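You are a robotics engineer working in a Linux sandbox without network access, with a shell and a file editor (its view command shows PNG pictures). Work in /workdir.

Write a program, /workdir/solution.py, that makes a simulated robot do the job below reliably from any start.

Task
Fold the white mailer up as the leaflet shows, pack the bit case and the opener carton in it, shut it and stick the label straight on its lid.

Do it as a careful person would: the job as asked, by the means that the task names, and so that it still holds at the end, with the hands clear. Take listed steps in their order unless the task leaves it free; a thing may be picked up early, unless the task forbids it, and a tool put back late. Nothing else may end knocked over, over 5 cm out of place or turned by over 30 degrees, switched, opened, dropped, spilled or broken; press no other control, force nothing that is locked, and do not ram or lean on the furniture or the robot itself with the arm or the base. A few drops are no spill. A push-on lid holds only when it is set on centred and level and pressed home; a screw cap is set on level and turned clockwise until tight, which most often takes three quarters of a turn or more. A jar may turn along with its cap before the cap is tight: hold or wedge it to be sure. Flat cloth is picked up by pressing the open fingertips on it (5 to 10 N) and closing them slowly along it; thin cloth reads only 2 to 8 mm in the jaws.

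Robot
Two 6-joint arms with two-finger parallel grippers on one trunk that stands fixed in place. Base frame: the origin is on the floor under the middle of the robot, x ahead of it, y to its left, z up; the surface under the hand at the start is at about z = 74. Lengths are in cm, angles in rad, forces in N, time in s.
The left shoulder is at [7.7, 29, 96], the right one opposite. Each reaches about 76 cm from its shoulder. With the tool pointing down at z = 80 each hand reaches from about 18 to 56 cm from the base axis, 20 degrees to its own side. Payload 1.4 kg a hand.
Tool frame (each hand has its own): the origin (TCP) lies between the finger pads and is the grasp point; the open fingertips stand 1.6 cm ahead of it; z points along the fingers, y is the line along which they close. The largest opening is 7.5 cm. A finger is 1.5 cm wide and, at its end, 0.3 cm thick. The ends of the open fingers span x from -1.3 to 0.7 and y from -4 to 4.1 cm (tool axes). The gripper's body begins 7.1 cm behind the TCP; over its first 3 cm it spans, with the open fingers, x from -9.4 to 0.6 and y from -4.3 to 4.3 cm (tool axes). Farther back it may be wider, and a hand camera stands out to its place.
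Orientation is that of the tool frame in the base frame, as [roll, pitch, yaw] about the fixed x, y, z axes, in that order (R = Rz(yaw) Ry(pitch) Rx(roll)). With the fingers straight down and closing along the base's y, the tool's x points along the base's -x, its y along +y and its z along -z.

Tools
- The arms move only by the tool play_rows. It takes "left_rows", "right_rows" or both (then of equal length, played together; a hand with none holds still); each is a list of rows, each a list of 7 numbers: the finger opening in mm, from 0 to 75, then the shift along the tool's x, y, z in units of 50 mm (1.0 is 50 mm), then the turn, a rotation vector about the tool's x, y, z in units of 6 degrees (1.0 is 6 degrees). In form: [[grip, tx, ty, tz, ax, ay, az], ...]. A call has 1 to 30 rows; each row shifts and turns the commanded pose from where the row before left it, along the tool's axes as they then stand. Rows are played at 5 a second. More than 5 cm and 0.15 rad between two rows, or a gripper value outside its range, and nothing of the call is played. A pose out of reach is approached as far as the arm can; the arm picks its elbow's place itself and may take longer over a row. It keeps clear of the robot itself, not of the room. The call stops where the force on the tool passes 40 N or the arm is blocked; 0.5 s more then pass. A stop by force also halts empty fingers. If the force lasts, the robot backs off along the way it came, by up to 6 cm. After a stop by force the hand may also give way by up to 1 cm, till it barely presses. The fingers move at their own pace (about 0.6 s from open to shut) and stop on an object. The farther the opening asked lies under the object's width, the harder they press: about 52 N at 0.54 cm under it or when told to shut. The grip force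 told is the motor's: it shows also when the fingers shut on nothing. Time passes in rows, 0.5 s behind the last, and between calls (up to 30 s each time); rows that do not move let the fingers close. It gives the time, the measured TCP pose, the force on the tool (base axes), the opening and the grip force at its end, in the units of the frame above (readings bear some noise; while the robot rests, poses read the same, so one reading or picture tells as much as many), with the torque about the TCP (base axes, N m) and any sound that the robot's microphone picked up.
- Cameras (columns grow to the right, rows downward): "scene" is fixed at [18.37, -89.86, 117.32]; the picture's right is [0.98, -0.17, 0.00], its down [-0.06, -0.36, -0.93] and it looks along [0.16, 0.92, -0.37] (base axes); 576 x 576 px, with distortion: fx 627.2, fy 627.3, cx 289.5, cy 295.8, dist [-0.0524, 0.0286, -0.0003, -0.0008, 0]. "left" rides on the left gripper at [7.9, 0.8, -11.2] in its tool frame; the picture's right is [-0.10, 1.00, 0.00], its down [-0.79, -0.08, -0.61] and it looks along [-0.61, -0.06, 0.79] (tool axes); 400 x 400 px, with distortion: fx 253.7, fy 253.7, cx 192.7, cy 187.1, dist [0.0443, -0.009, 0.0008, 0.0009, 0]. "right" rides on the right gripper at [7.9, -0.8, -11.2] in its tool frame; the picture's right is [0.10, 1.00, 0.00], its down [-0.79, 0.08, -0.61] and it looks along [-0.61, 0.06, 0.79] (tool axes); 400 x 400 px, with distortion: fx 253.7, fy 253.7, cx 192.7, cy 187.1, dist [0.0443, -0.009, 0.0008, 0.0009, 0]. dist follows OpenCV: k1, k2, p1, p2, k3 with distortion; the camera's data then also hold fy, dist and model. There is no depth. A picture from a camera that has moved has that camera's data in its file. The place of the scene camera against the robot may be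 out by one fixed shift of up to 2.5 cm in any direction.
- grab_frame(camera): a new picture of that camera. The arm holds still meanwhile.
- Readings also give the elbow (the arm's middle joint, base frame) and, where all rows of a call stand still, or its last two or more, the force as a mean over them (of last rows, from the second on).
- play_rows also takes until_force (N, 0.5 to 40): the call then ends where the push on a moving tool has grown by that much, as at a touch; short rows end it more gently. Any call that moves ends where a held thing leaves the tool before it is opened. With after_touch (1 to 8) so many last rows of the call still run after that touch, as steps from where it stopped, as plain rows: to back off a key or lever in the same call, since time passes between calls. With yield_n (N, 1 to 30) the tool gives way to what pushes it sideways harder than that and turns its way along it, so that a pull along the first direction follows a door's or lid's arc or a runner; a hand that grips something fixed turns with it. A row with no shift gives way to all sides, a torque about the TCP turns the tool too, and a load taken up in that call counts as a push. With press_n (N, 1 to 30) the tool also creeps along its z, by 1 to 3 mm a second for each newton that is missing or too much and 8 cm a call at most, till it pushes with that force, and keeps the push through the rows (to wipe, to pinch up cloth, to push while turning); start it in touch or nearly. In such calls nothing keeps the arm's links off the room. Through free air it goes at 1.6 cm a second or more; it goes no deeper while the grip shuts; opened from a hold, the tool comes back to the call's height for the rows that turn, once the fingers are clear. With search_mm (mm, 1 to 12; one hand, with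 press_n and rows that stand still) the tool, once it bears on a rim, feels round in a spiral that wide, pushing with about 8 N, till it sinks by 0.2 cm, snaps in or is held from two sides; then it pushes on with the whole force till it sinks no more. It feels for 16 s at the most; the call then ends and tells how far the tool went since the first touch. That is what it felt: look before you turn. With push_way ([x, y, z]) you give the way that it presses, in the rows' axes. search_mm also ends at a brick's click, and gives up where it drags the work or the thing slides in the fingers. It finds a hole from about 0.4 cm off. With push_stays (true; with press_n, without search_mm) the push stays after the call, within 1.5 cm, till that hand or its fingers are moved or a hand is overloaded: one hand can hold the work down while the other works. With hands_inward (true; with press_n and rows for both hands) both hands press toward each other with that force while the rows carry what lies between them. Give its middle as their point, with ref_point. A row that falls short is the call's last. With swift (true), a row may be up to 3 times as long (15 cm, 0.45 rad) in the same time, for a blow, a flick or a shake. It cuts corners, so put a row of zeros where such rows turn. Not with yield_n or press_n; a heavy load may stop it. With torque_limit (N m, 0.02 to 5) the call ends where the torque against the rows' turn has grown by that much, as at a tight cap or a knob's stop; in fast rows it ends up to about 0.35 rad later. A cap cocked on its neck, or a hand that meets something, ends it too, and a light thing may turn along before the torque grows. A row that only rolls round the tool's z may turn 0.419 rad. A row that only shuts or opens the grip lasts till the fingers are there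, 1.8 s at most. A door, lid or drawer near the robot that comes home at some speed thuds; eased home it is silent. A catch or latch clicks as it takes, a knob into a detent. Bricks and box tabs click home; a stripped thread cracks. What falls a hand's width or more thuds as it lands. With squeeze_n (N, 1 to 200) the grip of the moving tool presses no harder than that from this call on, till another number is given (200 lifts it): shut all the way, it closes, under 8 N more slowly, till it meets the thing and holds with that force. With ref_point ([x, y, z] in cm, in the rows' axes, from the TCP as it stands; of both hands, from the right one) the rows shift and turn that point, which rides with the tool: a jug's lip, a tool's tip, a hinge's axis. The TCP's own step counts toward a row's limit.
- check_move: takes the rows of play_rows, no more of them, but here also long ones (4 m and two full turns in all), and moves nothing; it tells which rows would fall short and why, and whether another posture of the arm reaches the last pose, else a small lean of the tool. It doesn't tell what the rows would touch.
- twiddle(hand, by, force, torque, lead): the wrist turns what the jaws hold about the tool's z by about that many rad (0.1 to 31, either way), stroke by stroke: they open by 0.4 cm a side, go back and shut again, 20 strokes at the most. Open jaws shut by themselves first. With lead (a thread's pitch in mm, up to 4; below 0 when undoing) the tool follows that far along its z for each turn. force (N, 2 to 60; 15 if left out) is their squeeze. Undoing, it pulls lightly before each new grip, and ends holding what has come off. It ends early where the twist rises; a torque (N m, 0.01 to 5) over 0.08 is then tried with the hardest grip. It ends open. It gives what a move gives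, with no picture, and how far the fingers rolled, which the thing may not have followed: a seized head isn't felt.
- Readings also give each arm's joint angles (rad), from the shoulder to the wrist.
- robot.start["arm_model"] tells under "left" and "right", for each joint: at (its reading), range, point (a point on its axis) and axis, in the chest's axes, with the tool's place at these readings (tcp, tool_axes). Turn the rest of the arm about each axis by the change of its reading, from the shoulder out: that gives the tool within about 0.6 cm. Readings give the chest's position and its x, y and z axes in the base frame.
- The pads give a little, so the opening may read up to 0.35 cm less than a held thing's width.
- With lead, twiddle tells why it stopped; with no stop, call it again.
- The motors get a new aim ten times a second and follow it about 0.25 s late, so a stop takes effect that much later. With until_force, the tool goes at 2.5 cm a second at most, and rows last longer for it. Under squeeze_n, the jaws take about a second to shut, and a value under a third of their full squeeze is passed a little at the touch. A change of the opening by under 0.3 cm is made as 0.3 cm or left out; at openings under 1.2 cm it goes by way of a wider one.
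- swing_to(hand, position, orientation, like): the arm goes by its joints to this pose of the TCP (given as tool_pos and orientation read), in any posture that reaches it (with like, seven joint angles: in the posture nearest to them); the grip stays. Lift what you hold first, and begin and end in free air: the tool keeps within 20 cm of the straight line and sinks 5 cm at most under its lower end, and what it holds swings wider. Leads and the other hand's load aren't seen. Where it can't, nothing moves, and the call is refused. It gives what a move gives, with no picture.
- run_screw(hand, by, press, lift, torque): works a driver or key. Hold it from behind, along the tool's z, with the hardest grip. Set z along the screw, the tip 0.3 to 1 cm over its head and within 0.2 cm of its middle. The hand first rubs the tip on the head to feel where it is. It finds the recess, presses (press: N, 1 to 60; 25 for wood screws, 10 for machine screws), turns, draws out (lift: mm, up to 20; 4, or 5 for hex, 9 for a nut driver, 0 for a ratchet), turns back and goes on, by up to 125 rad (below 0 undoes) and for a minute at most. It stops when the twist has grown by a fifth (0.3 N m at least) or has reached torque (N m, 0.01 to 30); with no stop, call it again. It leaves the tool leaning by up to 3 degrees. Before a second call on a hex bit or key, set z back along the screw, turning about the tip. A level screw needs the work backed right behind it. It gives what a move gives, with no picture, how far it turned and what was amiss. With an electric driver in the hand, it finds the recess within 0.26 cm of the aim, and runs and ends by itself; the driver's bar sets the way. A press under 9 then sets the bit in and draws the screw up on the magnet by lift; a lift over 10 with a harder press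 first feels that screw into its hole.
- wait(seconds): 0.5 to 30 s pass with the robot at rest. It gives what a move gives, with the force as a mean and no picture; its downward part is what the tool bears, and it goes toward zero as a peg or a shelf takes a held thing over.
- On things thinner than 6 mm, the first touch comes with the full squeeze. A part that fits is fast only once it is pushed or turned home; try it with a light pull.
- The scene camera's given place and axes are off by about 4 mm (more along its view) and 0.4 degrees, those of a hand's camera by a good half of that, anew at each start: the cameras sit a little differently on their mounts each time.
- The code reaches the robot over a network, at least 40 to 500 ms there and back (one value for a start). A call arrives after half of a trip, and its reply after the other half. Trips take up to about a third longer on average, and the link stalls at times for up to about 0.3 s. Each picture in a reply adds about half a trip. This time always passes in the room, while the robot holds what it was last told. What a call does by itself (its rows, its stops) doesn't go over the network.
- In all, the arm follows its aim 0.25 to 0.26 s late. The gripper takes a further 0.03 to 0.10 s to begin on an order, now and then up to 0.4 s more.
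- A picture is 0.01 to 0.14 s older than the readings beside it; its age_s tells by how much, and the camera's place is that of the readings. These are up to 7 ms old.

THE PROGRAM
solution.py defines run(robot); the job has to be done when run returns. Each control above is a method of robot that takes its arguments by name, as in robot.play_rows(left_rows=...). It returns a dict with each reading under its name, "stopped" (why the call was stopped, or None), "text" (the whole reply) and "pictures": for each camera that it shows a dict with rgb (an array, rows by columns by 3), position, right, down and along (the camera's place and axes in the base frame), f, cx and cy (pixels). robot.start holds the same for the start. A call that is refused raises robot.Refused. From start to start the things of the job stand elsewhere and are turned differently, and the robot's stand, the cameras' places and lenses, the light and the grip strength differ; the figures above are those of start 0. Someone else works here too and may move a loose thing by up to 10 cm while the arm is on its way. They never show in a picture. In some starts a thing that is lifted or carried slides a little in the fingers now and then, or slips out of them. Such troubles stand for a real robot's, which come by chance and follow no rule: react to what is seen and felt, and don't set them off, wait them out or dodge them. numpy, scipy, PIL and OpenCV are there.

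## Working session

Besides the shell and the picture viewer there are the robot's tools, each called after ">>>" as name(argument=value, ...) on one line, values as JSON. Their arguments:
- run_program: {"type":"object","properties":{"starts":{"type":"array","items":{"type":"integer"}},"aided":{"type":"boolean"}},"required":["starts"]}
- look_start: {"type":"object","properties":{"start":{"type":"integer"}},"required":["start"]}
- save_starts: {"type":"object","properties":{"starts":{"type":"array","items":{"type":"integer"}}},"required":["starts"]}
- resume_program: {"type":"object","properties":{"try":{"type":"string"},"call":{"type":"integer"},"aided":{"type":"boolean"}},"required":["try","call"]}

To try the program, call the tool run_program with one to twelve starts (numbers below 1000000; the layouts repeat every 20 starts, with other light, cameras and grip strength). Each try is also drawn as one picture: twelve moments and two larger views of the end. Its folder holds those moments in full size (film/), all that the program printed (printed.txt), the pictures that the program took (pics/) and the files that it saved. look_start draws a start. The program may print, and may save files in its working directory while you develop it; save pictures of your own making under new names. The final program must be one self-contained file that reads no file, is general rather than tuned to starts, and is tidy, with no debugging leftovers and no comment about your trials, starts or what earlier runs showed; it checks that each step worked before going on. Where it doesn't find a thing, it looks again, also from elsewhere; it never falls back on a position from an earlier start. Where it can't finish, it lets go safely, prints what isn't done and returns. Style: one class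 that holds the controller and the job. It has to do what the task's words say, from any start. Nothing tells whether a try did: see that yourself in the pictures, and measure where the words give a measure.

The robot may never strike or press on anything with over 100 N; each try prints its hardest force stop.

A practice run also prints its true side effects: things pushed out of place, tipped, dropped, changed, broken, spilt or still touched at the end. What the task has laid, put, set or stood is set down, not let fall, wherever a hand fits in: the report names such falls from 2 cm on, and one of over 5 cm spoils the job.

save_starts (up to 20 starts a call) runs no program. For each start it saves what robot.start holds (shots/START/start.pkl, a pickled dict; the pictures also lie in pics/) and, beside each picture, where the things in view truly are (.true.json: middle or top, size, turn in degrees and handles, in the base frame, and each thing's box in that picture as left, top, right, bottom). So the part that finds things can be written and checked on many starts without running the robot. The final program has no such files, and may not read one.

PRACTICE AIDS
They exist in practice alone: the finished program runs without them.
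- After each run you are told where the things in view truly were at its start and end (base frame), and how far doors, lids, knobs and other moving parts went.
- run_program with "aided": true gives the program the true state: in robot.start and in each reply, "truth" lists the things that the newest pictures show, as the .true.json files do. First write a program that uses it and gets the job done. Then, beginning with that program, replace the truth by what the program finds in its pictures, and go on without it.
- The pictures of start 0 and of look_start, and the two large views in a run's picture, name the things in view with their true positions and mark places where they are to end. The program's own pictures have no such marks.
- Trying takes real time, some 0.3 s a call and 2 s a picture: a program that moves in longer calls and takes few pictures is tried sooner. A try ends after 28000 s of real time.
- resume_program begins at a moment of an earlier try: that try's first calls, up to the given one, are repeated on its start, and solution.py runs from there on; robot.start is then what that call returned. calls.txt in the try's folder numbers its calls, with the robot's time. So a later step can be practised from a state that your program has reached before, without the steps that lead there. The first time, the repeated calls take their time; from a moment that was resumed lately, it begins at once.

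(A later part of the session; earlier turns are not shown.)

```bash
cd /workdir; cat dev/bm.py dev/hm.py dev/plan.py dev/chk.py dev/lay.py dev/vis.py dev/flat.py dev/cal3.py dev/cal6.py dev/show.py; cat sheet.sh last.sh
```

```text
from hm import *
def sym(p): return p+[(x,-y) for x,y in p[::-1]]
PAN={'base':(None,None,None,sym([(-5.4,9.33),(5.4,9.33)])),
 'front':('base',(-5.4,0),(0,1),sym([(-11.6,9.0),(-5.4,9.0)])),
 'back':('base',(5.4,0),(0,-1),sym([(5.4,9.0),(11.72,9.0)])),
 'lid':('back',(11.72,0),(0,-1),sym([(11.72,8.15),(22.15,8.15)])),
 'tuck':('lid',(22.15,0),(0,-1),sym([(22.15,7.75),(25.6,7.75),(26.7,7.45),(27.55,6.6),(27.85,5.5)]))}
for n,s in (('L',1),('R',-1)):
    m=lambda p:[(x,s*y) for x,y in p]
    PAN[n+'fear']=('front',(0,s*9.0),(s,0),m([(-11.45,9),(-11.35,11.3),(-9.95,13.75),(-6.1,13.75),(-5.75,13.4),(-5.75,9)]))
    PAN[n+'bear']=('back',(0,s*9.0),(s,0),m([(11.55,9),(11.4,11.4),(9.95,13.75),(6.1,13.75),(5.75,13.4),(5.75,9)]))
    PAN[n+'wing']=('lid',(0,s*8.15),(s,0),m([(12.05,8.15),(12.05,9.0),(12.35,9.9),(13.1,11.0),(14.4,12.2),(16.5,13.5),(19.6,13.5),(21.55,8.15)]))
    PAN[n+'outer']=('base',(0,s*9.33),(s,0),m([(-5.55,9.33),(-5.55,15.65),(5.55,15.65),(5.55,9.33)]))
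    PAN[n+'top']=(n+'outer',(0,s*15.65),(s,0),m([(-5.2,15.65),(-5.2,16.32),(5.2,16.32),(5.2,15.65)]))
    PAN[n+'inner']=(n+'top',(0,s*16.32),(s,0),m([(-5.2,16.32),(-4.85,22.25),(4.85,22.25),(5.2,16.32)]))
NAME={'front':'front wall','back':'back wall','lid':'lid','tuck':'tuck flap'}
for n,w in (('L','left '),('R','right ')):
    NAME.update({n+'fear':w+'front ear',n+'bear':w+'back ear',n+'wing':w+'lid wing',n+'outer':w+'outer wall',n+'top':w+'wall top',n+'inner':w+'inner wall'})
def frames(A):
    F={}
    for n,(par,o,ax,_) in PAN.items():
        if par is None: F[n]=(np.eye(3),np.zeros(3)); continue
        Q=axrot(np.array([*ax,0.]),np.radians(A.get(n,0))); o=np.array([*o,0.13]); R,t=F[par]
        F[n]=(R@Q,R@(o-Q@o)+t)
    return F
def pt(A,n,p):
    R,t=frames(A)[n]; return R@np.array(p,float)+t
def panels(A):
    F=frames(A)
    return {n:np.array([(x,y,z) for x,y in PAN[n][3] for z in (0,0.26)])@F[n][0].T+F[n][1] for n in PAN}
def _dense(poly):
    P=np.array(poly,float);out=[]
    for a,b in zip(P,np.roll(P,-1,0)):
        k=int(np.linalg.norm(b-a)/0.3)+1; out+=[a+(b-a)*i/k for i in range(k)]
    g=np.mgrid[-12:28:0.4,-23:23:0.4].reshape(2,-1).T
    out+=[q for q in g if cv2.pointPolygonTest(P.astype(np.float32),(float(q[0]),float(q[1])),False)>0]
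    return np.c_[out,np.full(len(out),0.13)]
DENSE={n:_dense(PAN[n][3]) for n in PAN}
PN=['tip','mid','fin','tip','mid','fin','body','j6','stalk','cam','j5','brk','j4','fore']
def clear(parts,A,lim=0.6):
    F=frames(A); out={}
    E=[ConvexHull(a).equations for a in parts]
    for n in PAN:
        P=DENSE[n]@F[n][0].T+F[n][1]
        d=[((P@e[:,:3].T+e[:,3]).max(1)).min()-0.13 for e in E]; i=int(np.argmin(d))
        if d[i]<lim: out[n]=(PN[i],round(d[i],1))
    return out
def hh(p1,p2):
    best=(9,)
    for A,B,sw in ((p1,p2,0),(p2,p1,1)):
        for i,a in enumerate(A):
            e=ConvexHull(a).equations
            for j,b in enumerate(B):
                P=np.concatenate([b*(1-t)+np.roll(b,k,0)*t for t in (0,.33,.66) for k in (1,2,4,len(b)//2)])
                d=(P@e[:,:3].T+e[:,3]).max(1).min()
                if d<best[0]: best=(round(d,1),)+((PN[j],PN[i]) if sw else (PN[i],PN[j]))
    return best
def render(objs,views=((-90,0),(180,0),(180,90),(140,30)),k=8,size=440,centre=(2,0,9)):
    """objs: (points,colour); view: azimuth of the eye, elevation"""
    ims=[]
    for az,el in views:
        e=Rz(az)@Ry(-el)@EX; r=Rz(az)@EY; u=np.cross(e,r)
        im=np.full((size,size,3),255,np.uint8); zb=np.full((size,size),-1e9)
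        for P,col in objs:
            Q=np.c_[size/2+(P-centre)@r*k,size/2-(P-centre)@u*k,(P-centre)@e*k]; Hh=ConvexHull(Q)
            for tri,eq in zip(Hh.simplices,Hh.equations):
                if eq[2]<1e-3: continue
                m=np.zeros((size,size),np.uint8); cv2.fillConvexPoly(m,np.round(Q[tri,:2]*8).astype(np.int32),1,shift=3)
                y,x=np.nonzero(m); z=np.clip(-(eq[0]*x+eq[1]*y+eq[3])/eq[2],Q[tri,2].min(),Q[tri,2].max()); w=z>zb[y,x]
                zb[y[w],x[w]]=z[w]; im[y[w],x[w]]=np.array(col)*(0.45+0.55*abs(eq[:3]@[-.35,-.45,.82]))
        ims.append(im)
    return np.hstack(ims)
import numpy as np,cv2
from vis import *
from scipy.spatial import ConvexHull
def boxp(x,y,z): return np.array([[a,b,c] for a in x for b in y for c in z],float)
def cyl(c,r,ax,l0,l1,n=12):
    a=np.eye(3)[ax];u=np.eye(3)[(ax+1)%3];v=np.eye(3)[(ax+2)%3]
    return np.array([np.array(c)+a*l+r*(u*np.cos(t)+v*np.sin(t)) for l in (l0,l1) for t in np.arange(n)*2*np.pi/n])
def hand(h,p,R,g=7.5):
    """convex parts in the base frame; p is the TCP"""
    s=SG[h]; parts=[]
    for k in (1,-1):
        y=g/2
        parts.append([(x,k*(y+t),z) for x,z,T in [(0.6,1.6,.3),(-0.6,1.6,.3),(0.6,-0.7,.5),(-2.4,-0.7,.5)] for t in (0,T)])
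        parts.append([(x,k*(y+t),z) for x,z,T in [(0.6,-0.7,.5),(-2.4,-0.7,.5),(0.6,-5.5,2),(-4.6,-3.3,.6),(-4.6,-5.5,2)] for t in (0,T)])
        parts.append([(x,k*(y+t),z) for x,z,T in [(-4.6,-3.3,.6),(-9.4,-5.5,.6),(0.6,-5.5,2),(0.6,-7.1,2),(-9.4,-7.1,2)] for t in (0,T)])
    parts.append(boxp((-9.0,0.4),(-4.3,4.3),(-7.1,-9.3)))
    parts.append(cyl((-4.4,0,0),2.9,2,-9.3,-18.6))
    parts.append(boxp((-1.5,7.0),(s*0.8-.4,s*0.8+.4),(-11.0,-12.2)))
    parts.append(boxp((6.9,9.5),(s*0.8-1.1,s*0.8+1.1),(-10.4,-13.0)))
    out=[np.array(a,float)@R.T+p for a in parts]
    q,_=aik(h,p,R); _,_,P,A=afk(h,q,True)
    R4=np.c_[A[4]*s,A[3],np.cross(A[4]*s,A[3])]; W=P[4]
    out.append(cyl((0,0,0),2.9,0,3.3,8.3)@R4.T+W)
    out.append(boxp((-3.5,5),(-2.5,2.5),(1,6))@R4.T+W)
    out.append(cyl((0,0,7.4),3.2,1,-3.5,3.5)@R4.T+W)
    d=P[3]-P[2]; d/=np.linalg.norm(d); F=np.c_[d,A[3],np.cross(d,A[3])]
    out.append(boxp((0,25),(-3,3),(-2.5,3.5))@F.T+P[2])
    return out
def wire(im,P,parts,col,k=1):
    for a in parts:
        uv=proj(P,a)*k+(k-1)/2
        cv2.polylines(im,[cv2.convexHull(uv.astype(np.int32))],True,col,1)
if __name__=='__main__':
    import pickle
    from base import pose
    ims=[]
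    for s in (0,2,13):
        st=pickle.load(open(f'/workdir/shots/{s}/start.pkl','rb')); P=st['pictures']['scene']; k=3
        im=cv2.resize((255*(P['rgb'][:,:,::-1]/255.)**0.6).astype(np.uint8),None,fx=k,fy=k,interpolation=cv2.INTER_CUBIC)
        p,R=pose(st,'right'); wire(im,P,hand('right',p,R),(0,255,0),k)
        c=(proj(P,p+[0,0,12])*k).astype(int); im=cv2.copyMakeBorder(im,500,500,500,500,0)
        ims.append(im[c[1]+50:c[1]+950,c[0]+180:c[0]+820])
    cv2.imwrite('/workdir/tmp/a.png',np.hstack(ims))
from bm import *
from base import ori
import itertools,functools
np.set_printoptions(suppress=True,precision=1,linewidth=200)
def surf(a,d=1.2):
    Hh=ConvexHull(a); out=[]
    for t in Hh.simplices:
        A,B,C=a[t]; n=int(max(np.linalg.norm(B-A),np.linalg.norm(C-A),np.linalg.norm(C-B))/d)+1
        out+=[A+(B-A)*i/n+(C-A)*j/n for i in range(n+1) for j in range(n+1-i)]
    out=np.array(out); _,k=np.unique(np.round(out/d*1.3),axis=0,return_index=True)
    return np.vstack([a,out[k]])
def eqs(a): return np.unique(ConvexHull(a).equations.round(4),axis=0)
@functools.lru_cache(None)
def local(h,g):
    R=DOWN; p=np.array([30,20.*SG[h],85]); P=hand(h,p,R,g/10); q=aik(h,p,R)[0]; Fr=fr(h,q,p,R)
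    L=[(a-Fr[k][1])@Fr[k][0] for a,k in zip(P,KK)]
    return [eqs(a) for a in L],[surf(a) for a in L]
KK=[0]*10+[1,1,1,2]
def fr(h,q,p,R):
    _,_,P,A=afk(h,q,True); s=SG[h]
    d=P[3]-P[2]; d/=np.linalg.norm(d)
    return [(R,p),(np.c_[A[4]*s,A[3],np.cross(A[4]*s,A[3])],P[4]),(np.c_[d,A[3],np.cross(d,A[3])],P[2])]
class Hand:
    def __init__(s,h,tip,o,g,box):
        Q=Rz(box[2]); s.c=np.array([box[0],box[1],74.]); s.Q=Q; R=Q@o; p=s.c+Q@np.array(tip,float)-R@[0,0,1.6]
        s.q,s.m=aik(h,p,R); s.E,s.S=local(h,g); s.F=[(Q.T@a,Q.T@(b-s.c)) for a,b in fr(h,s.q,p,R)]
        s.P=[a@s.F[k][0].T+s.F[k][1] for a,k in zip(s.S,KK)]
    def dist(s,X,skip=()):
        Y=[(X-t)@R for R,t in s.F]
        return min(((Y[k]@e[:,:3].T+e[:,3]).max(1).min(),PN[i]) for i,(e,k) in enumerate(zip(s.E,KK)) if i not in skip)
    def world(s,feeder=None):
        B=np.vstack([s.P[i] for i in range(6,14)]); W=np.vstack(s.P[:13])@s.Q.T+s.c
        out=[(np.maximum(16-0+0*W[:,0],0).max()*0+np.maximum(W[:,0]-16,W[:,2]-86.5).min()+0.8,'plate'),(B[:,2].min(),'table')]
        A=np.vstack(s.P)
        if feeder is not None: out.append((np.maximum(np.maximum(A[:,1]-feeder[1],feeder[0]-A[:,0]),A[:,2]-7.5).min(),'feeder'))
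        return min(out)
def cloud(A,skip=()):
    F=frames(A); return np.vstack([DENSE[n][::2]@F[n][0].T+F[n][1] for n in PAN if n not in skip])
BOXES=[(35,-9,0),(35,4,0)]
def rate(h,cases,o,g=0,boxes=BOXES,feeder=None,cap=9):
    """cases: (tip,A,touched panels,other hand (h,tip,o,g) or None)"""
    out=[]
    for box in boxes:
        for tip,A,touch,oth in cases:
            a=Hand(h,tip,o,g,box); out.append((a.m*10,'reach'))
            if a.m<0: return out[-1]
            out.append(a.world(feeder))
            if out[-1][0]<cap-9: return out[-1]
            key=(tuple(A.items()),touch)
            if key not in CL: CL[key]=(cloud(A,touch),cloud(A,[n for n in PAN if n not in touch]) if touch else None)
            X,T=CL[key]; d=a.dist(X[X[:,2]>0.3]) if (X[:,2]>0.3).any() else (9,''); out.append((d[0]-0.13,'box-'+d[1]))
            if T is not None: d=a.dist(T,(0,1,3,4)); out.append((d[0]+0.5,'own-'+d[1]))
            if oth:
                k=(oth[0],tuple(oth[1]),oth[2].tobytes(),oth[3],box)
                if k not in CL: CL[k]=np.vstack(Hand(*oth,box).P)
                d=a.dist(CL[k]); out.append((d[0]-1,'hand-'+d[1]))
    return min(out)
CL={}
def search(h,cases,Y=range(-150,151,30),P=range(-30,46,15),Rr=range(-60,61,15),n=6,**kw):
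    res=[]
    for y,p,r in itertools.product(Y,P,Rr):
        res.append((*rate(h,cases,ori(y,p,r),**kw),(y,p,r)))
    res.sort(key=lambda t:-t[0])
    print('  '.join(f'{t[2]} {t[0]:.1f} {t[1]};' for t in res[:n])); return res
def draw(items,f='/workdir/tmp/a.png',box=(35,-3,0)):
    rows=[]
    for A,hs in items:
        ob=[(p,(235,235,235)) for p in panels(A).values()]
        for h,tip,o,g in hs:
            Q=Rz(box[2]); c=np.array([box[0],box[1],74.]); R=Q@o
            ob+=[((a-c)@Q,(80,160,255) if h=='left' else (255,170,90)) for a in hand(h,c+Q@np.array(tip,float)-R@[0,0,1.6],R,g/10)]
        rows.append(render(ob,k=6,size=340))
    cv2.imwrite(f,np.vstack(rows))
L,R='left','right'
from plan import *
rad=np.radians
def reach(h,tip,o,box):
    Q=Rz(box[2]); R_=Q@o; p=np.array([box[0],box[1],74.])+Q@np.array(tip,float)-R_@[0,0,1.6]
    return aik(h,p,R_)
def fin(p,R_,side,g): return np.array(p,float)-R_@[0,side*g/20,0]
def table(h,poses,boxes):
    for box in boxes:
        print('  ',box,''.join(f'{np.degrees(reach(h,t,o,box)[1]):4.0f}' for t,o in poses))
def rep(h,tip,o,g,A,touch=(),oth=None,box=(35,0,0)):
    a=Hand(h,tip,o,g,box); X=cloud(A,touch); X=X[X[:,2]>0.3]
    d=a.dist(X) if len(X) else (9,''); out=f'reach {np.degrees(a.m):.0f} {a.world()[1]} {a.world()[0]:.1f} box-{d[1]} {d[0]-.13:.1f}'
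    if touch: d=a.dist(cloud(A,[n for n in PAN if n not in touch]),(0,1,2,3,4,5)); out+=f' own-{d[1]} {d[0]:.1f}'
    if oth: d=a.dist(np.vstack(Hand(*oth,box).P)); out+=f' hand-{d[1]} {d[0]:.1f}'
    return out
import sys; sys.path.insert(0,'/workdir/dev')
from flat import *
import pickle,json,glob
def truth(s):
    T={}
    for c in ('scene','left','right'):
        d=json.load(open(f'/workdir/shots/{s}/pics/000_{c}.true.json'))
        for t in (d if isinstance(d,list) else d.get('things',d)): T[t['name']]=t
    return T
def rect(t):
    a,b=t['size'][:2]; return np.array([[a,b,0],[a,-b,0],[-a,-b,0],[-a,b,0]])/2@Rz(t['yaw']).T+t['centre']
if __name__=='__main__':
  ims=[]
  for s in range(20):
    T=truth(s); m=T['white mailer']; c=np.array([*m['centre'][:2],74]); a=(m['yaw']+180)%180-90
    im=np.full((260,380,3),255,np.uint8); k=3.2
    px=lambda P:np.c_[190-P[:,1]*k,260-P[:,0]*k].astype(np.int32)
    cv2.polylines(im,[px(np.c_[POLY,np.zeros(len(POLY))]@Rz(a).T+c)],True,(0,0,0))
    txt=[]
    for n,col in (('bit case',(0,150,0)),('opener carton',(0,100,255)),('label',(255,0,0))):
        if n in T:
            cv2.polylines(im,[px(rect(T[n]))],True,col); txt.append((n[:3],((T[n]['centre']-c)@Rz(a))[:2].round(),round(T[n]['yaw']-a)))
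    if 'label' in T:
        l=T['label']; f=dict(size=[12,11.8],yaw=l['yaw'],centre=np.array(l['centre'])+Rz(l['yaw'])@[0,4.3,0]); cv2.polylines(im,[px(rect(f))],True,(80,80,80))
    cv2.line(im,(0,int(260-14*k)),(380,int(260-14*k)),(0,0,255)); cv2.line(im,(0,int(260-38*k)),(380,int(260-38*k)),(200,200,255)); cv2.line(im,(190,0),(190,260),(200,200,255))
    cv2.putText(im,f'{s} x{c[0]:.0f} y{c[1]:.0f} a{a:.0f}',(3,14),0,0.5,(0,0,0),1); cv2.rectangle(im,(0,0),(379,259),(0,0,0)); ims.append(im); print(s,c[:2],a,*txt)
  cv2.imwrite('/workdir/tmp/a.png',np.vstack([np.hstack(ims[i:i+5]) for i in range(0,20,5)]))
import numpy as np,cv2
from kin import *
def camK(P): return np.array([[P['f'],0,P['cx']],[0,P.get('fy',P['f']),P['cy']],[0,0,1.]])
def camR(P):
    u,_,v=np.linalg.svd(np.array([P['right'],P['down'],P['along']]).T); return u@v
def proj(P,X,R=None,t=None):
    R=camR(P) if R is None else R; t=np.array(P['position']) if t is None else t
    Y=(np.asarray(X,float)-t)@R
    x,y=Y[...,0]/Y[...,2],Y[...,1]/Y[...,2]; r2=x*x+y*y
    k1,k2,p1,p2,k3=P.get('dist',[0]*5); d=1+k1*r2+k2*r2*r2+k3*r2**3
    return np.stack([P['f']*(x*d+2*p1*x*y+p2*(r2+2*x*x))+P['cx'],P.get('fy',P['f'])*(y*d+p1*(r2+2*y*y)+2*p2*x*y)+P['cy']],-1)
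def ray(P,uv,R=None):
    R=camR(P) if R is None else R
    n=cv2.undistortPoints(np.asarray(uv,float).reshape(-1,1,2),camK(P),np.array(P.get('dist',[0.]*5),float)).reshape(-1,2)
    return np.c_[n,np.ones(len(n))]@R.T
def ortho(P,c,a,xr,yr,z=0.25,s=20,R=None,t=None):
    xs=np.arange(xr[1],xr[0],-1/s); ys=np.arange(yr[1],yr[0],-1/s)
    X,Y=np.meshgrid(xs,ys,indexing='ij')
    W=np.stack([X,Y,np.full_like(X,z)],-1)@Rz(a).T+c
    uv=proj(P,W,R,t).astype(np.float32)
    return cv2.remap(P['rgb'],uv[...,0],uv[...,1],cv2.INTER_CUBIC)
import numpy as np,cv2
from vis import *
from scipy.optimize import least_squares
from scipy.ndimage import map_coordinates
TH=0.26
OUT=[(-11.6,0),(-11.6,9.0),(-11.45,9.05),(-11.35,11.3),(-9.95,13.75),(-6.1,13.75),(-5.75,13.4),(-5.55,13.4),(-5.55,15.5),(-5.2,15.6),(-4.85,22.25),
(4.85,22.25),(5.2,15.6),(5.55,15.5),(5.55,13.4),(5.75,13.4),(6.1,13.75),(9.95,13.75),(11.4,11.4),(11.55,9.0),(12.05,9.0),(12.35,9.9),(13.1,11.0),(14.4,12.2),(16.5,13.5),(19.6,13.5),(21.55,8.25),(22.2,8.25),(22.2,7.75),(25.6,7.75),(26.7,7.45),(27.55,6.6),(27.85,5.5),(27.85,0)]
POLY=np.array(OUT+[(x,-y) for x,y in OUT[::-1]])
def samples(poly,step=0.5,minl=1.0):
    P=[];N=[];I=[]
    for i,(a,b) in enumerate(zip(poly[:-1],poly[1:])):
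        L=np.linalg.norm(b-a)
        if L<minl: continue
        t=(b-a)/L;n=np.array([-t[1],t[0]]);k=max(1,int((L-0.3)/step))
        for u in (np.arange(k)+.5)/k:
            p=a+t*(0.15+(L-0.3)*u)
            if p[0]<-11 and abs(p[1])<1.4: continue
            P.append(p);N.append(n);I.append(i)
    return np.array(P),np.array(N),np.array(I)
def classes(rgb):
    f=cv2.GaussianBlur(rgb.astype(np.float32),(0,0),0.8)+2
    ch=np.log(f[...,2]/f[...,0]); v=f.mean(2)
    lit=v>45
    w=np.percentile(ch[lit],12)
    wood=(ch<w+0.22)&lit
    w=np.median(ch[wood]); vw=np.median(v[wood])
    wood=(np.abs(ch-w)<0.2)&(v>0.4*vw)
    card=(ch>w+0.3)&(v>0.85*vw)
    return ch,v,wood,card,w,vw
def coarse(P,c,a,span=7,turn=10):
    ch,v,wood,card,w,vw=classes(P['rgb'])
    Q=dict(P,rgb=card.astype(np.float32)-wood)
    s=3
    o=ortho(Q,c,a,(-16-span,32+span),(-27-span,27+span),s=s)
    best=None
    for d in np.arange(-turn,turn+.1,2):
        T=np.zeros((48*s,54*s),np.uint8); p=POLY@Rz(d)[:2,:2].T
        cv2.fillPoly(T,[np.round(np.c_[27-p[:,1],32-p[:,0]]*s*8).astype(np.int32)],1,shift=3)
        T=T.astype(np.float32)*2-cv2.dilate(T,np.ones((4*s+1,4*s+1),np.uint8))
        m=cv2.matchTemplate(o,T,cv2.TM_CCORR); i,j=np.unravel_index(m.argmax(),m.shape)
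        if best is None or m[i,j]>best[0]: best=(m[i,j],span-i/s,span-j/s,d)
    return c+Rz(a)@[best[1],best[2],0],a+best[3]
def edges(P,cl,W,Wn,R,t,rg):
    ch,v,wood,card,w,vw=cl
    img=P['rgb'][...,1].astype(np.float32)*0.5+P['rgb'][...,2]*0.5
    Wt=np.cross(Wn,[0,0,1.])
    uv=proj(P,W,R,t); tt=proj(P,W+0.05*Wt,R,t)-uv; tt/=np.linalg.norm(tt,axis=1)[:,None]; n=tt[:,::-1]*[1,-1]; n*=np.sign(((proj(P,W+0.05*Wn,R,t)-uv)*n).sum(1))[:,None]
    d=np.arange(-rg-4,rg+4.01,0.25); S=uv[:,None]+d[None,:,None]*n[:,None]
    g=lambda im,o=0: map_coordinates(im.astype(np.float32),[S[...,1]+o*tt[:,1:],S[...,0]+o*tt[:,:1]],order=1,cval=np.nan)
    val=(g(img,-1)+g(img)+g(img,1))/3
    gr=val[:,12:-20]-val[:,20:-12]
    good=(g(card)[:,:-32]>0.5)&(g(ch)[:,32:]<w+0.3)&(g(v)[:,32:]>0.3*vw)
    gr=np.nan_to_num(np.where(good,gr,0))
    k=gr.argmax(1); ok=(gr.max(1)>12)&(k>0)&(k<gr.shape[1]-1)&(((W-t)@R)[:,2]>3)&np.isfinite(val).all(1)
    k=np.clip(k,1,gr.shape[1]-2); r=np.arange(len(k))
    den=gr[r,k-1]-2*gr[r,k]+gr[r,k+1]
    off=d[16:-16][k]+0.25*np.clip(0.5*(gr[r,k-1]-gr[r,k+1])/np.minimum(den,-1e-3),-.5,.5)
    return uv+off[:,None]*n,n,ok
def fit(P,c,a,ranges=(12,8,4,3,2,2),poly=POLY):
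    pts,nrm,I=samples(poly)
    c1,a1=coarse(P,c,a)
    R=Rz(a-a1)@camR(P); t=c+Rz(a-a1)@(np.array(P['position'])-c1)
    cl=classes(P['rgb'])
    W=np.c_[pts,np.full(len(pts),TH)]@Rz(a).T+c; Wn=np.c_[nrm,np.zeros(len(pts))]@Rz(a).T
    for rg in ranges:
        e,n,ok=edges(P,cl,W,Wn,R,t,rg)
        def res(x): return ((proj(P,W[ok],rv(x[3:])@R,t+x[:3])-e[ok])*n[ok]).sum(1)
        s=least_squares(lambda x:np.r_[res(x),x[:3]*0.1,x[3:]*2],np.zeros(6),loss='cauchy',f_scale=max(0.4,rg/4))
        R=rv(s.x[3:])@R;t=t+s.x[:3]
    return dict(R=R,t=t,ok=ok,r=res(np.zeros(6)),e=e,n=n,pts=pts,nrm=nrm,I=I)
import sys; sys.path.insert(0,'/workdir/dev')
from flat import *
from base import pose,IDX
import pickle,glob,collections
np.set_printoptions(suppress=True,precision=2,linewidth=220)
D=pickle.load(open('/workdir/tmp/cal.pkl','rb'))
D=[o for o in D if o['ok'].sum()>=50 and np.median(np.abs(o['r']))<0.35]
def grav(h,q):
    p,R,P,A=afk(h,q,True)
    ms=[(1.4,(P[1]+P[2])/2,1),(1.0,(P[2]+P[3])/2,2),(0.45,(P[3]+P[4])/2,3),(0.4,P[4]+R@[0,0,2],4),(0.6,P[4]+R@[0.5,0,9],5)]
    return np.array([sum(np.cross(c-P[j],[0,0,-9.81*m])@A[j] for m,c,k in ms if k>=j)/100 for j in range(6)])
for o in D:
    h=o['h']; p,R=pose(o['r0'],h); o['q']=aik(h,p,R)[0]; o['mR']=R.T@camR(o['P']); o['mt']=R.T@(np.array(o['P']['position'])-p); o['g']=grav(h,o['q'])
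    _,_,P,A=afk(h,o['q'],True); J=np.vstack([np.cross(A,p-P).T/100,A.T]); o['fr']=J.T@np.r_[o['r0'][h+'_contact_force'],o['r0'][h+'_torque']]
    o['W']=np.c_[o['pts'],np.full(len(o['pts']),TH)][o['ok']]@Rz(o['a']).T+o['c']
    # true tool pose by the picture alone, and implied joint errors
    Rt=o['R']@o['mR'].T; pt=o['t']-Rt@o['mt']; o['pt']=pt;o['Rt']=Rt; o['dq']=aik(h,pt,Rt)[0]-o['q']; o['dp']=pt-p
if __name__=='__main__':
  for s in (0,3,11):
    for h in ('left','right'):
        S=[o for o in D if o['s']==s and o['h']==h]
        print(s,h,len(S),'dp mean',np.mean([o['dp'] for o in S],0),'sd',np.std([o['dp'] for o in S],0),'dq',np.degrees(np.mean([o['dq'] for o in S],0)),'sd',np.degrees(np.std([o['dq'] for o in S],0)))
        for name,mask in (('off',[1,0,0,0]),('off+grav',[1,1,0,0]),('+back',[1,1,1,0]),('+fr',[1,1,1,1])):
            def model(x,o):
                q=o['q']+x[:6]+mask[1]*x[12:18]*o['g']+mask[2]*x[18:24]*np.tanh(o['g']/0.03)+mask[3]*x[24:30]*np.tanh(o['fr']/[.3,.3,.3,.03,.03,.03])
                p,R=afk(h,q); return p,R
            def res(x):
                r=[]
                for o in S:
                    p,R=model(x,o); Rc=R@rv(x[9:12])@o['mR']; t=p+R@(o['mt']+x[6:9])
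                    r.append(((proj(o['P'],o['W'],Rc,t)-o['e'][o['ok']])*o['n'][o['ok']]).sum(1))
                return np.r_[np.concatenate(r),x[:6]*20,x[6:9]*10,x[9:12]*500,x[12:]*20]
            sol=least_squares(res,np.zeros(30),loss='soft_l1'); x=sol.x
            E=[]
            for o in S:
                p,R=model(x,o); Rt=o['R']@(rv(x[9:12])@o['mR']).T; pt=o['t']-Rt@(o['mt']+x[6:9]); E.append(np.r_[pt-p,np.degrees(logR(Rt@R.T))])
            print('   ',name,'px',np.median(np.abs(sol.fun[:-30])).round(2),'sd',np.std(E,0),'off',np.degrees(x[:6]),'mount',x[6:9],np.degrees(x[9:12]))
            if mask[1]: print('          grav',np.degrees(x[12:18]),'back',np.degrees(x[18:24]),'fr',np.degrees(x[24:30]))
import sys; sys.path.insert(0,'/workdir/dev')
from cal3 import *
M={}
for s in (0,3,11):
  for h in ('left','right'):
    S=[o for o in D if o['s']==s and o['h']==h]
    def model(x,o):
        p,R=afk(h,o['q']+x[:6]+x[12:18]*o['g']); c=np.array([35,0,74.]); Q=rv(x[21:24])
        return Q@(p-c)+c+x[18:21],Q@R
    def res(x):
        r=[]
        for o in S:
            p,R=model(x,o); Rc=R@rv(x[9:12])@o['mR']; t=p+R@(o['mt']+x[6:9])
            r.append(((proj(o['P'],o['W'],Rc,t)-o['e'][o['ok']])*o['n'][o['ok']]).sum(1)[::2])
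        return np.r_[np.concatenate(r),x[:6]*100,x[6:9]*25,x[9:12]*1000,x[12:18]*300,x[18:21]*3,x[21:]*300]
    x=least_squares(res,np.zeros(24),loss='soft_l1',f_scale=5).x; M[s,h]=x; print(s,h,np.degrees(x[:6]),x[6:9],x[18:21])
pickle.dump(M,open('/workdir/tmp/models.pkl','wb'))
import sys,glob,pickle,cv2,numpy as np
def load(f):
    if f.endswith('.pkl'):
        d=pickle.load(open(f,'rb')); im=d['pic']['rgb'][:,:,::-1].copy(); hand=d['cam']!='scene'
    else: im=cv2.imread(f); hand=('left' in f or 'right' in f)
    if hand: im=cv2.rotate(im,cv2.ROTATE_180)
    return im
def sheet(fs,out,cols=3,size=500,gain=1.0):
    ims=[]
    for f in fs:
        im=load(f)
        if gain!=1: im=(255*(im/255.)**(1/gain)).astype(np.uint8)
        im=cv2.resize(im,(size,size),interpolation=cv2.INTER_CUBIC if size>im.shape[1] else cv2.INTER_AREA)
        cv2.putText(im,f.split('/')[-1].rsplit('.',1)[0],(3,14),0,0.5,(0,255,255),1); ims.append(im)
    while len(ims)%cols: ims.append(np.zeros_like(ims[0]))
    cv2.imwrite(out,np.vstack([np.hstack(ims[i:i+cols]) for i in range(0,len(ims),cols)]))
if __name__=='__main__':
    cols,size,gain=int(sys.argv[1]),int(sys.argv[2]),float(sys.argv[3])
    sheet(sys.argv[4:],'/workdir/tmp/a.png',cols,size,gain)
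#!/bin/bash
# sheet.sh [snap indices]
cd /workdir; d=$(./last.sh); python3 dev/show.py 5 360 1.3 $d/p*.pkl
if [ $# -gt 0 ]; then python3 dev/snaps.py $d "$@" | sed 's/np.float64//g'; python3 -c "
import cv2,numpy as np
a=cv2.imread('tmp/a.png');b=cv2.imread('tmp/b.png');w=max(a.shape[1],b.shape[1])
cv2.imwrite('tmp/a.png',np.vstack([cv2.copyMakeBorder(i,0,0,0,w-i.shape[1],0) for i in (a,b)]))"; fi
#!/bin/bash
ls -d /workdir/runs/* | sort | tail -1
```

```bash
cd /workdir; cat solution.py; ls runs | tr '\n' ' '; ls runs/018_start11 runs/004_start11 | head -60; ls shots/0; cat dev/cal1.py; ls tmp | head -100
```

```text
import sys; sys.path.insert(0,'/workdir/dev')
from pipe import *
def run(robot):
    b=Ex(robot,11,'peeled'); b.quiet=[k+n for k in 'LR' for n in ('fear','bear','outer','inner','top')]
    b.todo('peeled'); stepStick(b)
002_start0 003_start0 004_start0 004_start11 004_start3 005_start0 006_start0 007_start0 008_start11 009_start11 010_start11 011_start11 012_start11 013_start0 014_start11 015_start11 016_start11 017_start11 018_start11 019_start11 020_start11 021_start11 022_start11 023_start11 024_start11 025_start11 026_start11 027_start11 028_start11 029_start11 030_start11 031_start11 032_start11 033_start11 034_start11 035_start11 036_start11 037_start11 038_start11 039_start11 040_start11 041_start11 042_start11 043_start11 044_start11 045_start11 046_start11 047_start11 048_start11 049_start11 050_start11 051_start11 052_start11 053_start11 054_start11 055_start11 056_start11 057_start11 058_start11 059_start11 060_start11 061_start11 062_start11 063_start11 064_start11 065_start11 066_start11 067_start11 068_start11 069_start11 070_start11 071_start11 072_start11 073_start11 074_start11 075_start11 076_start11 077_start11 078_start11 079_start11 080_start11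 081_start11 082_start11 083_start11 084_start11 085_start11 086_start11 087_start11 088_start11 089_start11 090_start11 091_start11 092_start11 093_start11 094_start11 095_start11 096_start11 runs/004_start11:
calls.txt
film
film.png
p01_scene.pkl
p02_left.pkl
p03_left.pkl
p04_left.pkl
p05_left.pkl
p06_left.pkl
p07_left.pkl
p08_left.pkl
p09_left.pkl
p10_left.pkl
p11_left.pkl
p12_left.pkl
p13_left.pkl
p14_left.pkl
p15_left.pkl
p16_left.pkl
p17_left.pkl
p18_left.pkl
p19_left.pkl
p20_left.pkl
p21_left.pkl
p22_left.pkl
p23_left.pkl
p24_left.pkl
p25_left.pkl
p26_left.pkl
p27_left.pkl
p28_right.pkl
p29_right.pkl
p30_right.pkl
p31_right.pkl
p32_right.pkl
p33_right.pkl
p34_right.pkl
p35_right.pkl
p36_right.pkl
p37_right.pkl
p38_right.pkl
p39_right.pkl
p40_right.pkl
p41_right.pkl
p42_right.pkl
p43_right.pkl
p44_right.pkl
p45_right.pkl
p46_right.pkl
p47_right.pkl
p48_right.pkl
p49_right.pkl
p50_right.pkl
p51_right.pkl
p52_right.pkl
p53_right.pkl
pics
printed.txt
solution.py
pics
start.pkl
import sys; sys.path.insert(0,'/workdir/dev')
from flat import *
import pickle,glob
np.set_printoptions(suppress=True,precision=2,linewidth=200)
FR={0:([29.2,-3.4,74],8.6),3:([36.9,-8.0,74],-7.7),11:([37.8,2.7,74],2.8)}
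D=[]
for s,(c,a) in FR.items():
    c=np.array(c)
    for f in sorted(glob.glob(f'/workdir/runs/004_start{s}/p*t.pkl')):
        d=pickle.load(open(f,'rb')); P=d['pic']
        o=fit(P,c,a); o.update(s=s,h=d['cam'],r0=d['r'],P={k:v for k,v in P.items() if k!='rgb'},c=c,a=a,f=f,cmd=d['cmd'])
        D.append(o)
        if s==0 and len(D)%3==0: print(s,d['cam'],o['t']-P['position'],np.degrees(logR(o['R']@camR(P).T)),o['ok'].sum(),np.median(np.abs(o['r'])).round(2))
pickle.dump(D,open('/workdir/tmp/cal.pkl','wb'))
print(np.percentile([np.median(np.abs(o['r'])) for o in D],[10,50,90,100]),np.percentile([o['ok'].sum() for o in D],[0,10,50,90]))
a.png
b.png
cal.pkl
k.py
lay.pkl
log.txt
models.pkl
note
o1.txt
o2.txt
p1.py
q.py
r1.py
r2.py
r3.py
r4.py
r5.py
sc0.png
sc1.png
sc2.png
sc3.png
st_D.pkl
st_D2.pkl
st_E.pkl
st_E3.pkl
st_P2.pkl
st_T.pkl
st_T2.pkl
st_T3.pkl
st_back.pkl
st_back2.pkl
st_both.pkl
st_click.pkl
st_ears.pkl
st_ears2.pkl
st_ears3.pkl
st_ears4.pkl
st_end.pkl
st_front.pkl
st_half.pkl
st_half2.pkl
st_half3.pkl
st_half4.pkl
st_held.pkl
st_in5.pkl
st_left3.pkl
st_lid.pkl
st_noear.pkl
st_packed4.pkl
st_packed5.pkl
st_peeled.pkl
st_pinch3.pkl
st_ratchet.pkl
st_right4.pkl
st_roll.pkl
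st_roof.pkl
st_rside.pkl
st_scoop.pkl
st_scoop2.pkl
st_scoop3.pkl
st_scoop4.pkl
st_seat3.pkl
st_seat4.pkl
st_shut5.pkl
st_side.pkl
st_tapped.pkl
st_tip.pkl
st_wing.pkl
st_wings4.pkl
st_wings5.pkl
st_wrenched4.pkl
st_wrenched5.pkl
t.py
t1.py
```

```bash
cd /workdir; for n in 018 074 075 077 078 080 081 082 085 086 087 093; do echo "--- $n"; sed -n '3,40p' runs/${n}_start11/solution.py; done; python3 dev/lay.py | sed 's/array//g'
```

```text
--- 018
def run(robot):
    b=Ex(robot,11); L,R=H
    if b.todo('wing'):
        b.mv(L,[14,18,10],ori(12,25,-7),g=45,free=True)
        b.hold(R,15.5,2,ori(20,26,34),d=1.4,via=[([14,0,8],ori(20,26,34))])
        b.lift(L,(17.5,13.5),(0,1),ori(14,25,-8),5.35,1.6,50,g=45)
        b.pic(L)
    if b.todo('lid'):
        o=ori(0,12,-50)
        b.mv(L,([18.5,18,6],None),([18.5,15.5,3],o),([18.5,15,1.2],o),g=0,free=True)
        b.d(R,[-2,0,4]); b.hold(R,-3,-6,ori(90,30,15),d=1.3,via=[([-3,-6,6],ori(90,30,15))])
        b.mv(L,([18.5,15,0.7],o),([18.5,12.5,0.7],o),([18.5,10,1.5],o),([18.3,7.5,2.5],o),step=1); b.snap('under'); b.pic(L)
        def at(a,r=13):
            a=np.radians(a); return np.array([5.4+r*np.cos(a)+0.6,7.5,r*np.sin(a)])
        a0=15
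        for a in (30,50,70,90,105,115):
            b.mv(L,*[(at(x),o) for x in np.linspace(a0,a,4)],step=2); b.snap(f'at {a}')
            b.mv(L,*[(at(x),None) for x in np.linspace(a,max(10,a-42),4)],step=2); b.angles('   rel'); a0=max(10,a-42)
        b.pic(L); b.pic(R)
    b.todo('end')
    b.pic('scene')
--- 074
def run(robot):
    b=Ex(robot,11,'E'); b.quiet=('Rfear','Rbear','Lbear'); b.lenient=True
    b.todo('E'); stepE3(b)
    b.todo('T3')
--- 075
def run(robot):
    b=Ex(robot,11,'lid'); b.quiet=('Rfear','Rbear','Lbear')
    b.todo('lid'); stepB2(b)
    b.todo('E3'); stepE3(b)
    b.todo('T3')
--- 077
def run(robot):
    b=Ex(robot,11,'T3'); b.quiet=('Rfear','Rbear')
    b.todo('T3'); stepFront2(b)
    b.todo('pinch3'); recentre(b); stepPinch(b,R)
    o=b.tip[L][1]
    b.mv(L,([2.6,5.5,1.5],o),([1,6,9],o),([2,20,12],ori(-40,25,-10)),free=True); b.mv(R,wallp(R,92,15)); b.snap('out')
    b.todo('ears3'); stepEars2(b,L)
    b.todo('scoop3'); stepScoop(b,L,90)
    b.todo('half3'); stepRoll(b,L); stepHome(b,L)
    b.todo('left3')
--- 078
def run(robot):
    b=Ex(robot,11,'T3'); b.quiet=('Rfear','Rbear')
    b.todo('T3'); stepFront2(b)
    b.todo('pinch3'); recentre(b); stepPinch(b,R)
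    o=b.tip[L][1]
    b.mv(L,([2.6,5.5,1.5],o),([1,6,9],o),([2,20,12],ori(-40,25,-10)),free=True); b.mv(R,wallp(R,92,15)); b.snap('out')
    b.todo('ears3'); stepEars2(b,L)
    b.todo('scoop3'); stepScoop(b,L,90)
    b.todo('half3'); stepRoll(b,L); stepHome(b,L)
    b.todo('left3')
--- 080
def run(robot):
    b=Ex(robot,11,'half3'); b.quiet=('Rfear','Rbear','lid','Lwing','Lfear','Lbear')
    b.todo('half3'); stepRoll2(b,L)
    b.todo('left3')
--- 081
def run(robot):
    b=Ex(robot,11,'half3'); b.quiet=('Rfear','Rbear','lid','Lwing','Lfear','Lbear')
    b.todo('half3'); stepRoll2(b,L)
    b.todo('seat3'); stepSeat(b,L)
    b.todo('left3')
--- 082
def run(robot):
    b=Ex(robot,11,'left3'); b.quiet=('Lfear','Lbear','Louter')
    b.todo('left3'); stepSwap(b)
    b.todo('ears4'); stepEars2(b,R)
    b.todo('scoop4'); stepScoop2(b,R)
    b.todo('half4'); stepRoll2(b,R)
    b.todo('seat4'); stepSeat(b,R); b.pic('scene')
    b.todo('right4')
--- 085
def run(robot):
    b=Ex(robot,11,'right4'); b.quiet=[k+n for k in 'LR' for n in ('fear','bear','outer','inner','top')]
    b.todo('right4'); stepTuck(b)
    stepPack(b,'bit case',0.26,20); stepPack(b,'opener carton',2.16,10)
    b.todo('packed5'); stepWings(b)
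    b.todo('wrenched5'); stepSqueeze(b)
    b.todo('wings5')
--- 086
def run(robot):
    b=Ex(robot,11,'right4'); b.quiet=[k+n for k in 'LR' for n in ('fear','bear','outer','inner','top')]
    b.todo('right4'); stepTuck(b)
    stepPack(b,'bit case',0.26,20); stepPack(b,'opener carton',2.16,10)
    b.todo('packed5'); stepWings(b)
    b.todo('wrenched5'); stepSqueeze(b)
    b.todo('wings5')
--- 087
def run(robot):
    b=Ex(robot,11,'wrenched5'); b.quiet=[k+n for k in 'LR' for n in ('fear','bear','outer','inner','top')]
    b.todo('wrenched5'); stepSqueeze(b)
    b.todo('wings5'); stepShut(b)
    b.todo('shut5')
--- 093
def run(robot):
    b=Ex(robot,11,'wings5'); b.quiet=[k+n for k in 'LR' for n in ('fear','bear','outer','inner','top')]
    b.todo('wings5'); stepShut(b)
    b.todo('shut5')
0 [29.2 -3.4] 9.0 ('bit', ([ 3., 35.]), 47) ('ope', ([14., 29.]), 78) ('lab', ([  1., -41.]), -124)
1 [26.  -4.1] -25.0 ('bit', ([-10.,  38.]), 164) ('ope', ([ 3., 36.]), 111) ('lab', ([ 27., -27.]), -49)
2 [30.3 -7.4] 5.0 ('bit', ([ 6., 37.]), -10) ('ope', ([23., 29.]), 136) ('lab', ([ 11., -37.]), -73)
3 [36.9 -8. ] -8.0 ('bit', ([-5., 42.]), 3) ('ope', ([ 9., 49.]), 38) ('lab', ([ 16., -23.]), -61)
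4 [34.7  0.9] -15.0 ('bit', ([-13.,  44.]), 105) ('ope', ([-1., 48.]), 117) ('lab', ([ 19., -28.]), -46)
5 [28.5 -4.8] 1.0 ('bit', ([ 3., 38.]), 8) ('ope', ([14., 31.]), 64) ('lab', ([ 10., -25.]), -104)
6 [41.3  2.1] -9.0 ('bit', ([-1., 38.]), 19) ('ope', ([13., 44.]), -14) ('lab', ([ 16., -28.]), -77)
7 [ 35.2 -14.4] -4.0 ('bit', ([-1., 38.]), -98) ('ope', ([11., 28.]), 129) ('lab', ([ 13., -31.]), -101)
8 [ 32.5 -19.2] -7.0 ('bit', ([-10.,  44.]), 108) ('ope', ([ 7., 37.]), -167) ('lab', ([  7., -24.]), -90)
9 [ 33.1 -10.9] 18.0 ('bit', ([12., 29.]), 144) ('ope', ([26., 37.]), 65) ('lab', ([ -3., -37.]), -73)
10 [27.8 -0.1] -3.0 ('bit', ([ 6., 37.]), 30) ('ope', ([12., 26.]), -174) ('lab', ([ 11., -41.]), -72)
11 [37.8  2.7] 3.0 ('bit', ([ 1., 32.]), -167) ('ope', ([18., 32.]), -178) ('lab', ([ 11., -34.]), -77)
12 [38.8  7.4] 24.0 ('bit', ([17., 26.]), -129) ('ope', ([29., 25.]), 19) ('lab', ([ -4., -34.]), -133)
13 [ 29.1 -16.5] -1.0 ('bit', ([-1., 35.]), -9) ('ope', ([16., 31.]), 14) ('lab', ([ 13., -35.]), -69)
14 [27.5 -1. ] -26.0 ('bit', ([-17.,  37.]), 163) ('ope', ([ 2., 33.]), 104) ('lab', ([ 25., -19.]), -74)
15 [42.8 -1. ] 9.0 ('bit', ([ 6., 36.]), -97) ('ope', ([17., 28.]), 112) ('lab', ([ -1., -40.]), -68)
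16 [28.6 -7.8] -14.0 ('bit', ([-3., 31.]), 159) ('ope', ([ 7., 43.]), 68) ('lab', ([ 20., -34.]), -64)
17 [31.2 -1.3] -10.0 ('bit', ([-9., 29.]), -7) ('ope', ([ 7., 31.]), -167) ('lab', ([ 19., -31.]), -113)
18 [ 32.4 -14.1] -4.0 ('bit', ([-5., 41.]), -116) ('ope', ([ 8., 42.]), -141) ('lab', ([  7., -28.]), -70)
19 [ 40.9 -11.5] 31.0 ('bit', ([26., 35.]), -17) ('ope', ([28., 24.]), -200) ('lab', ([ -8., -31.]), -96)
```

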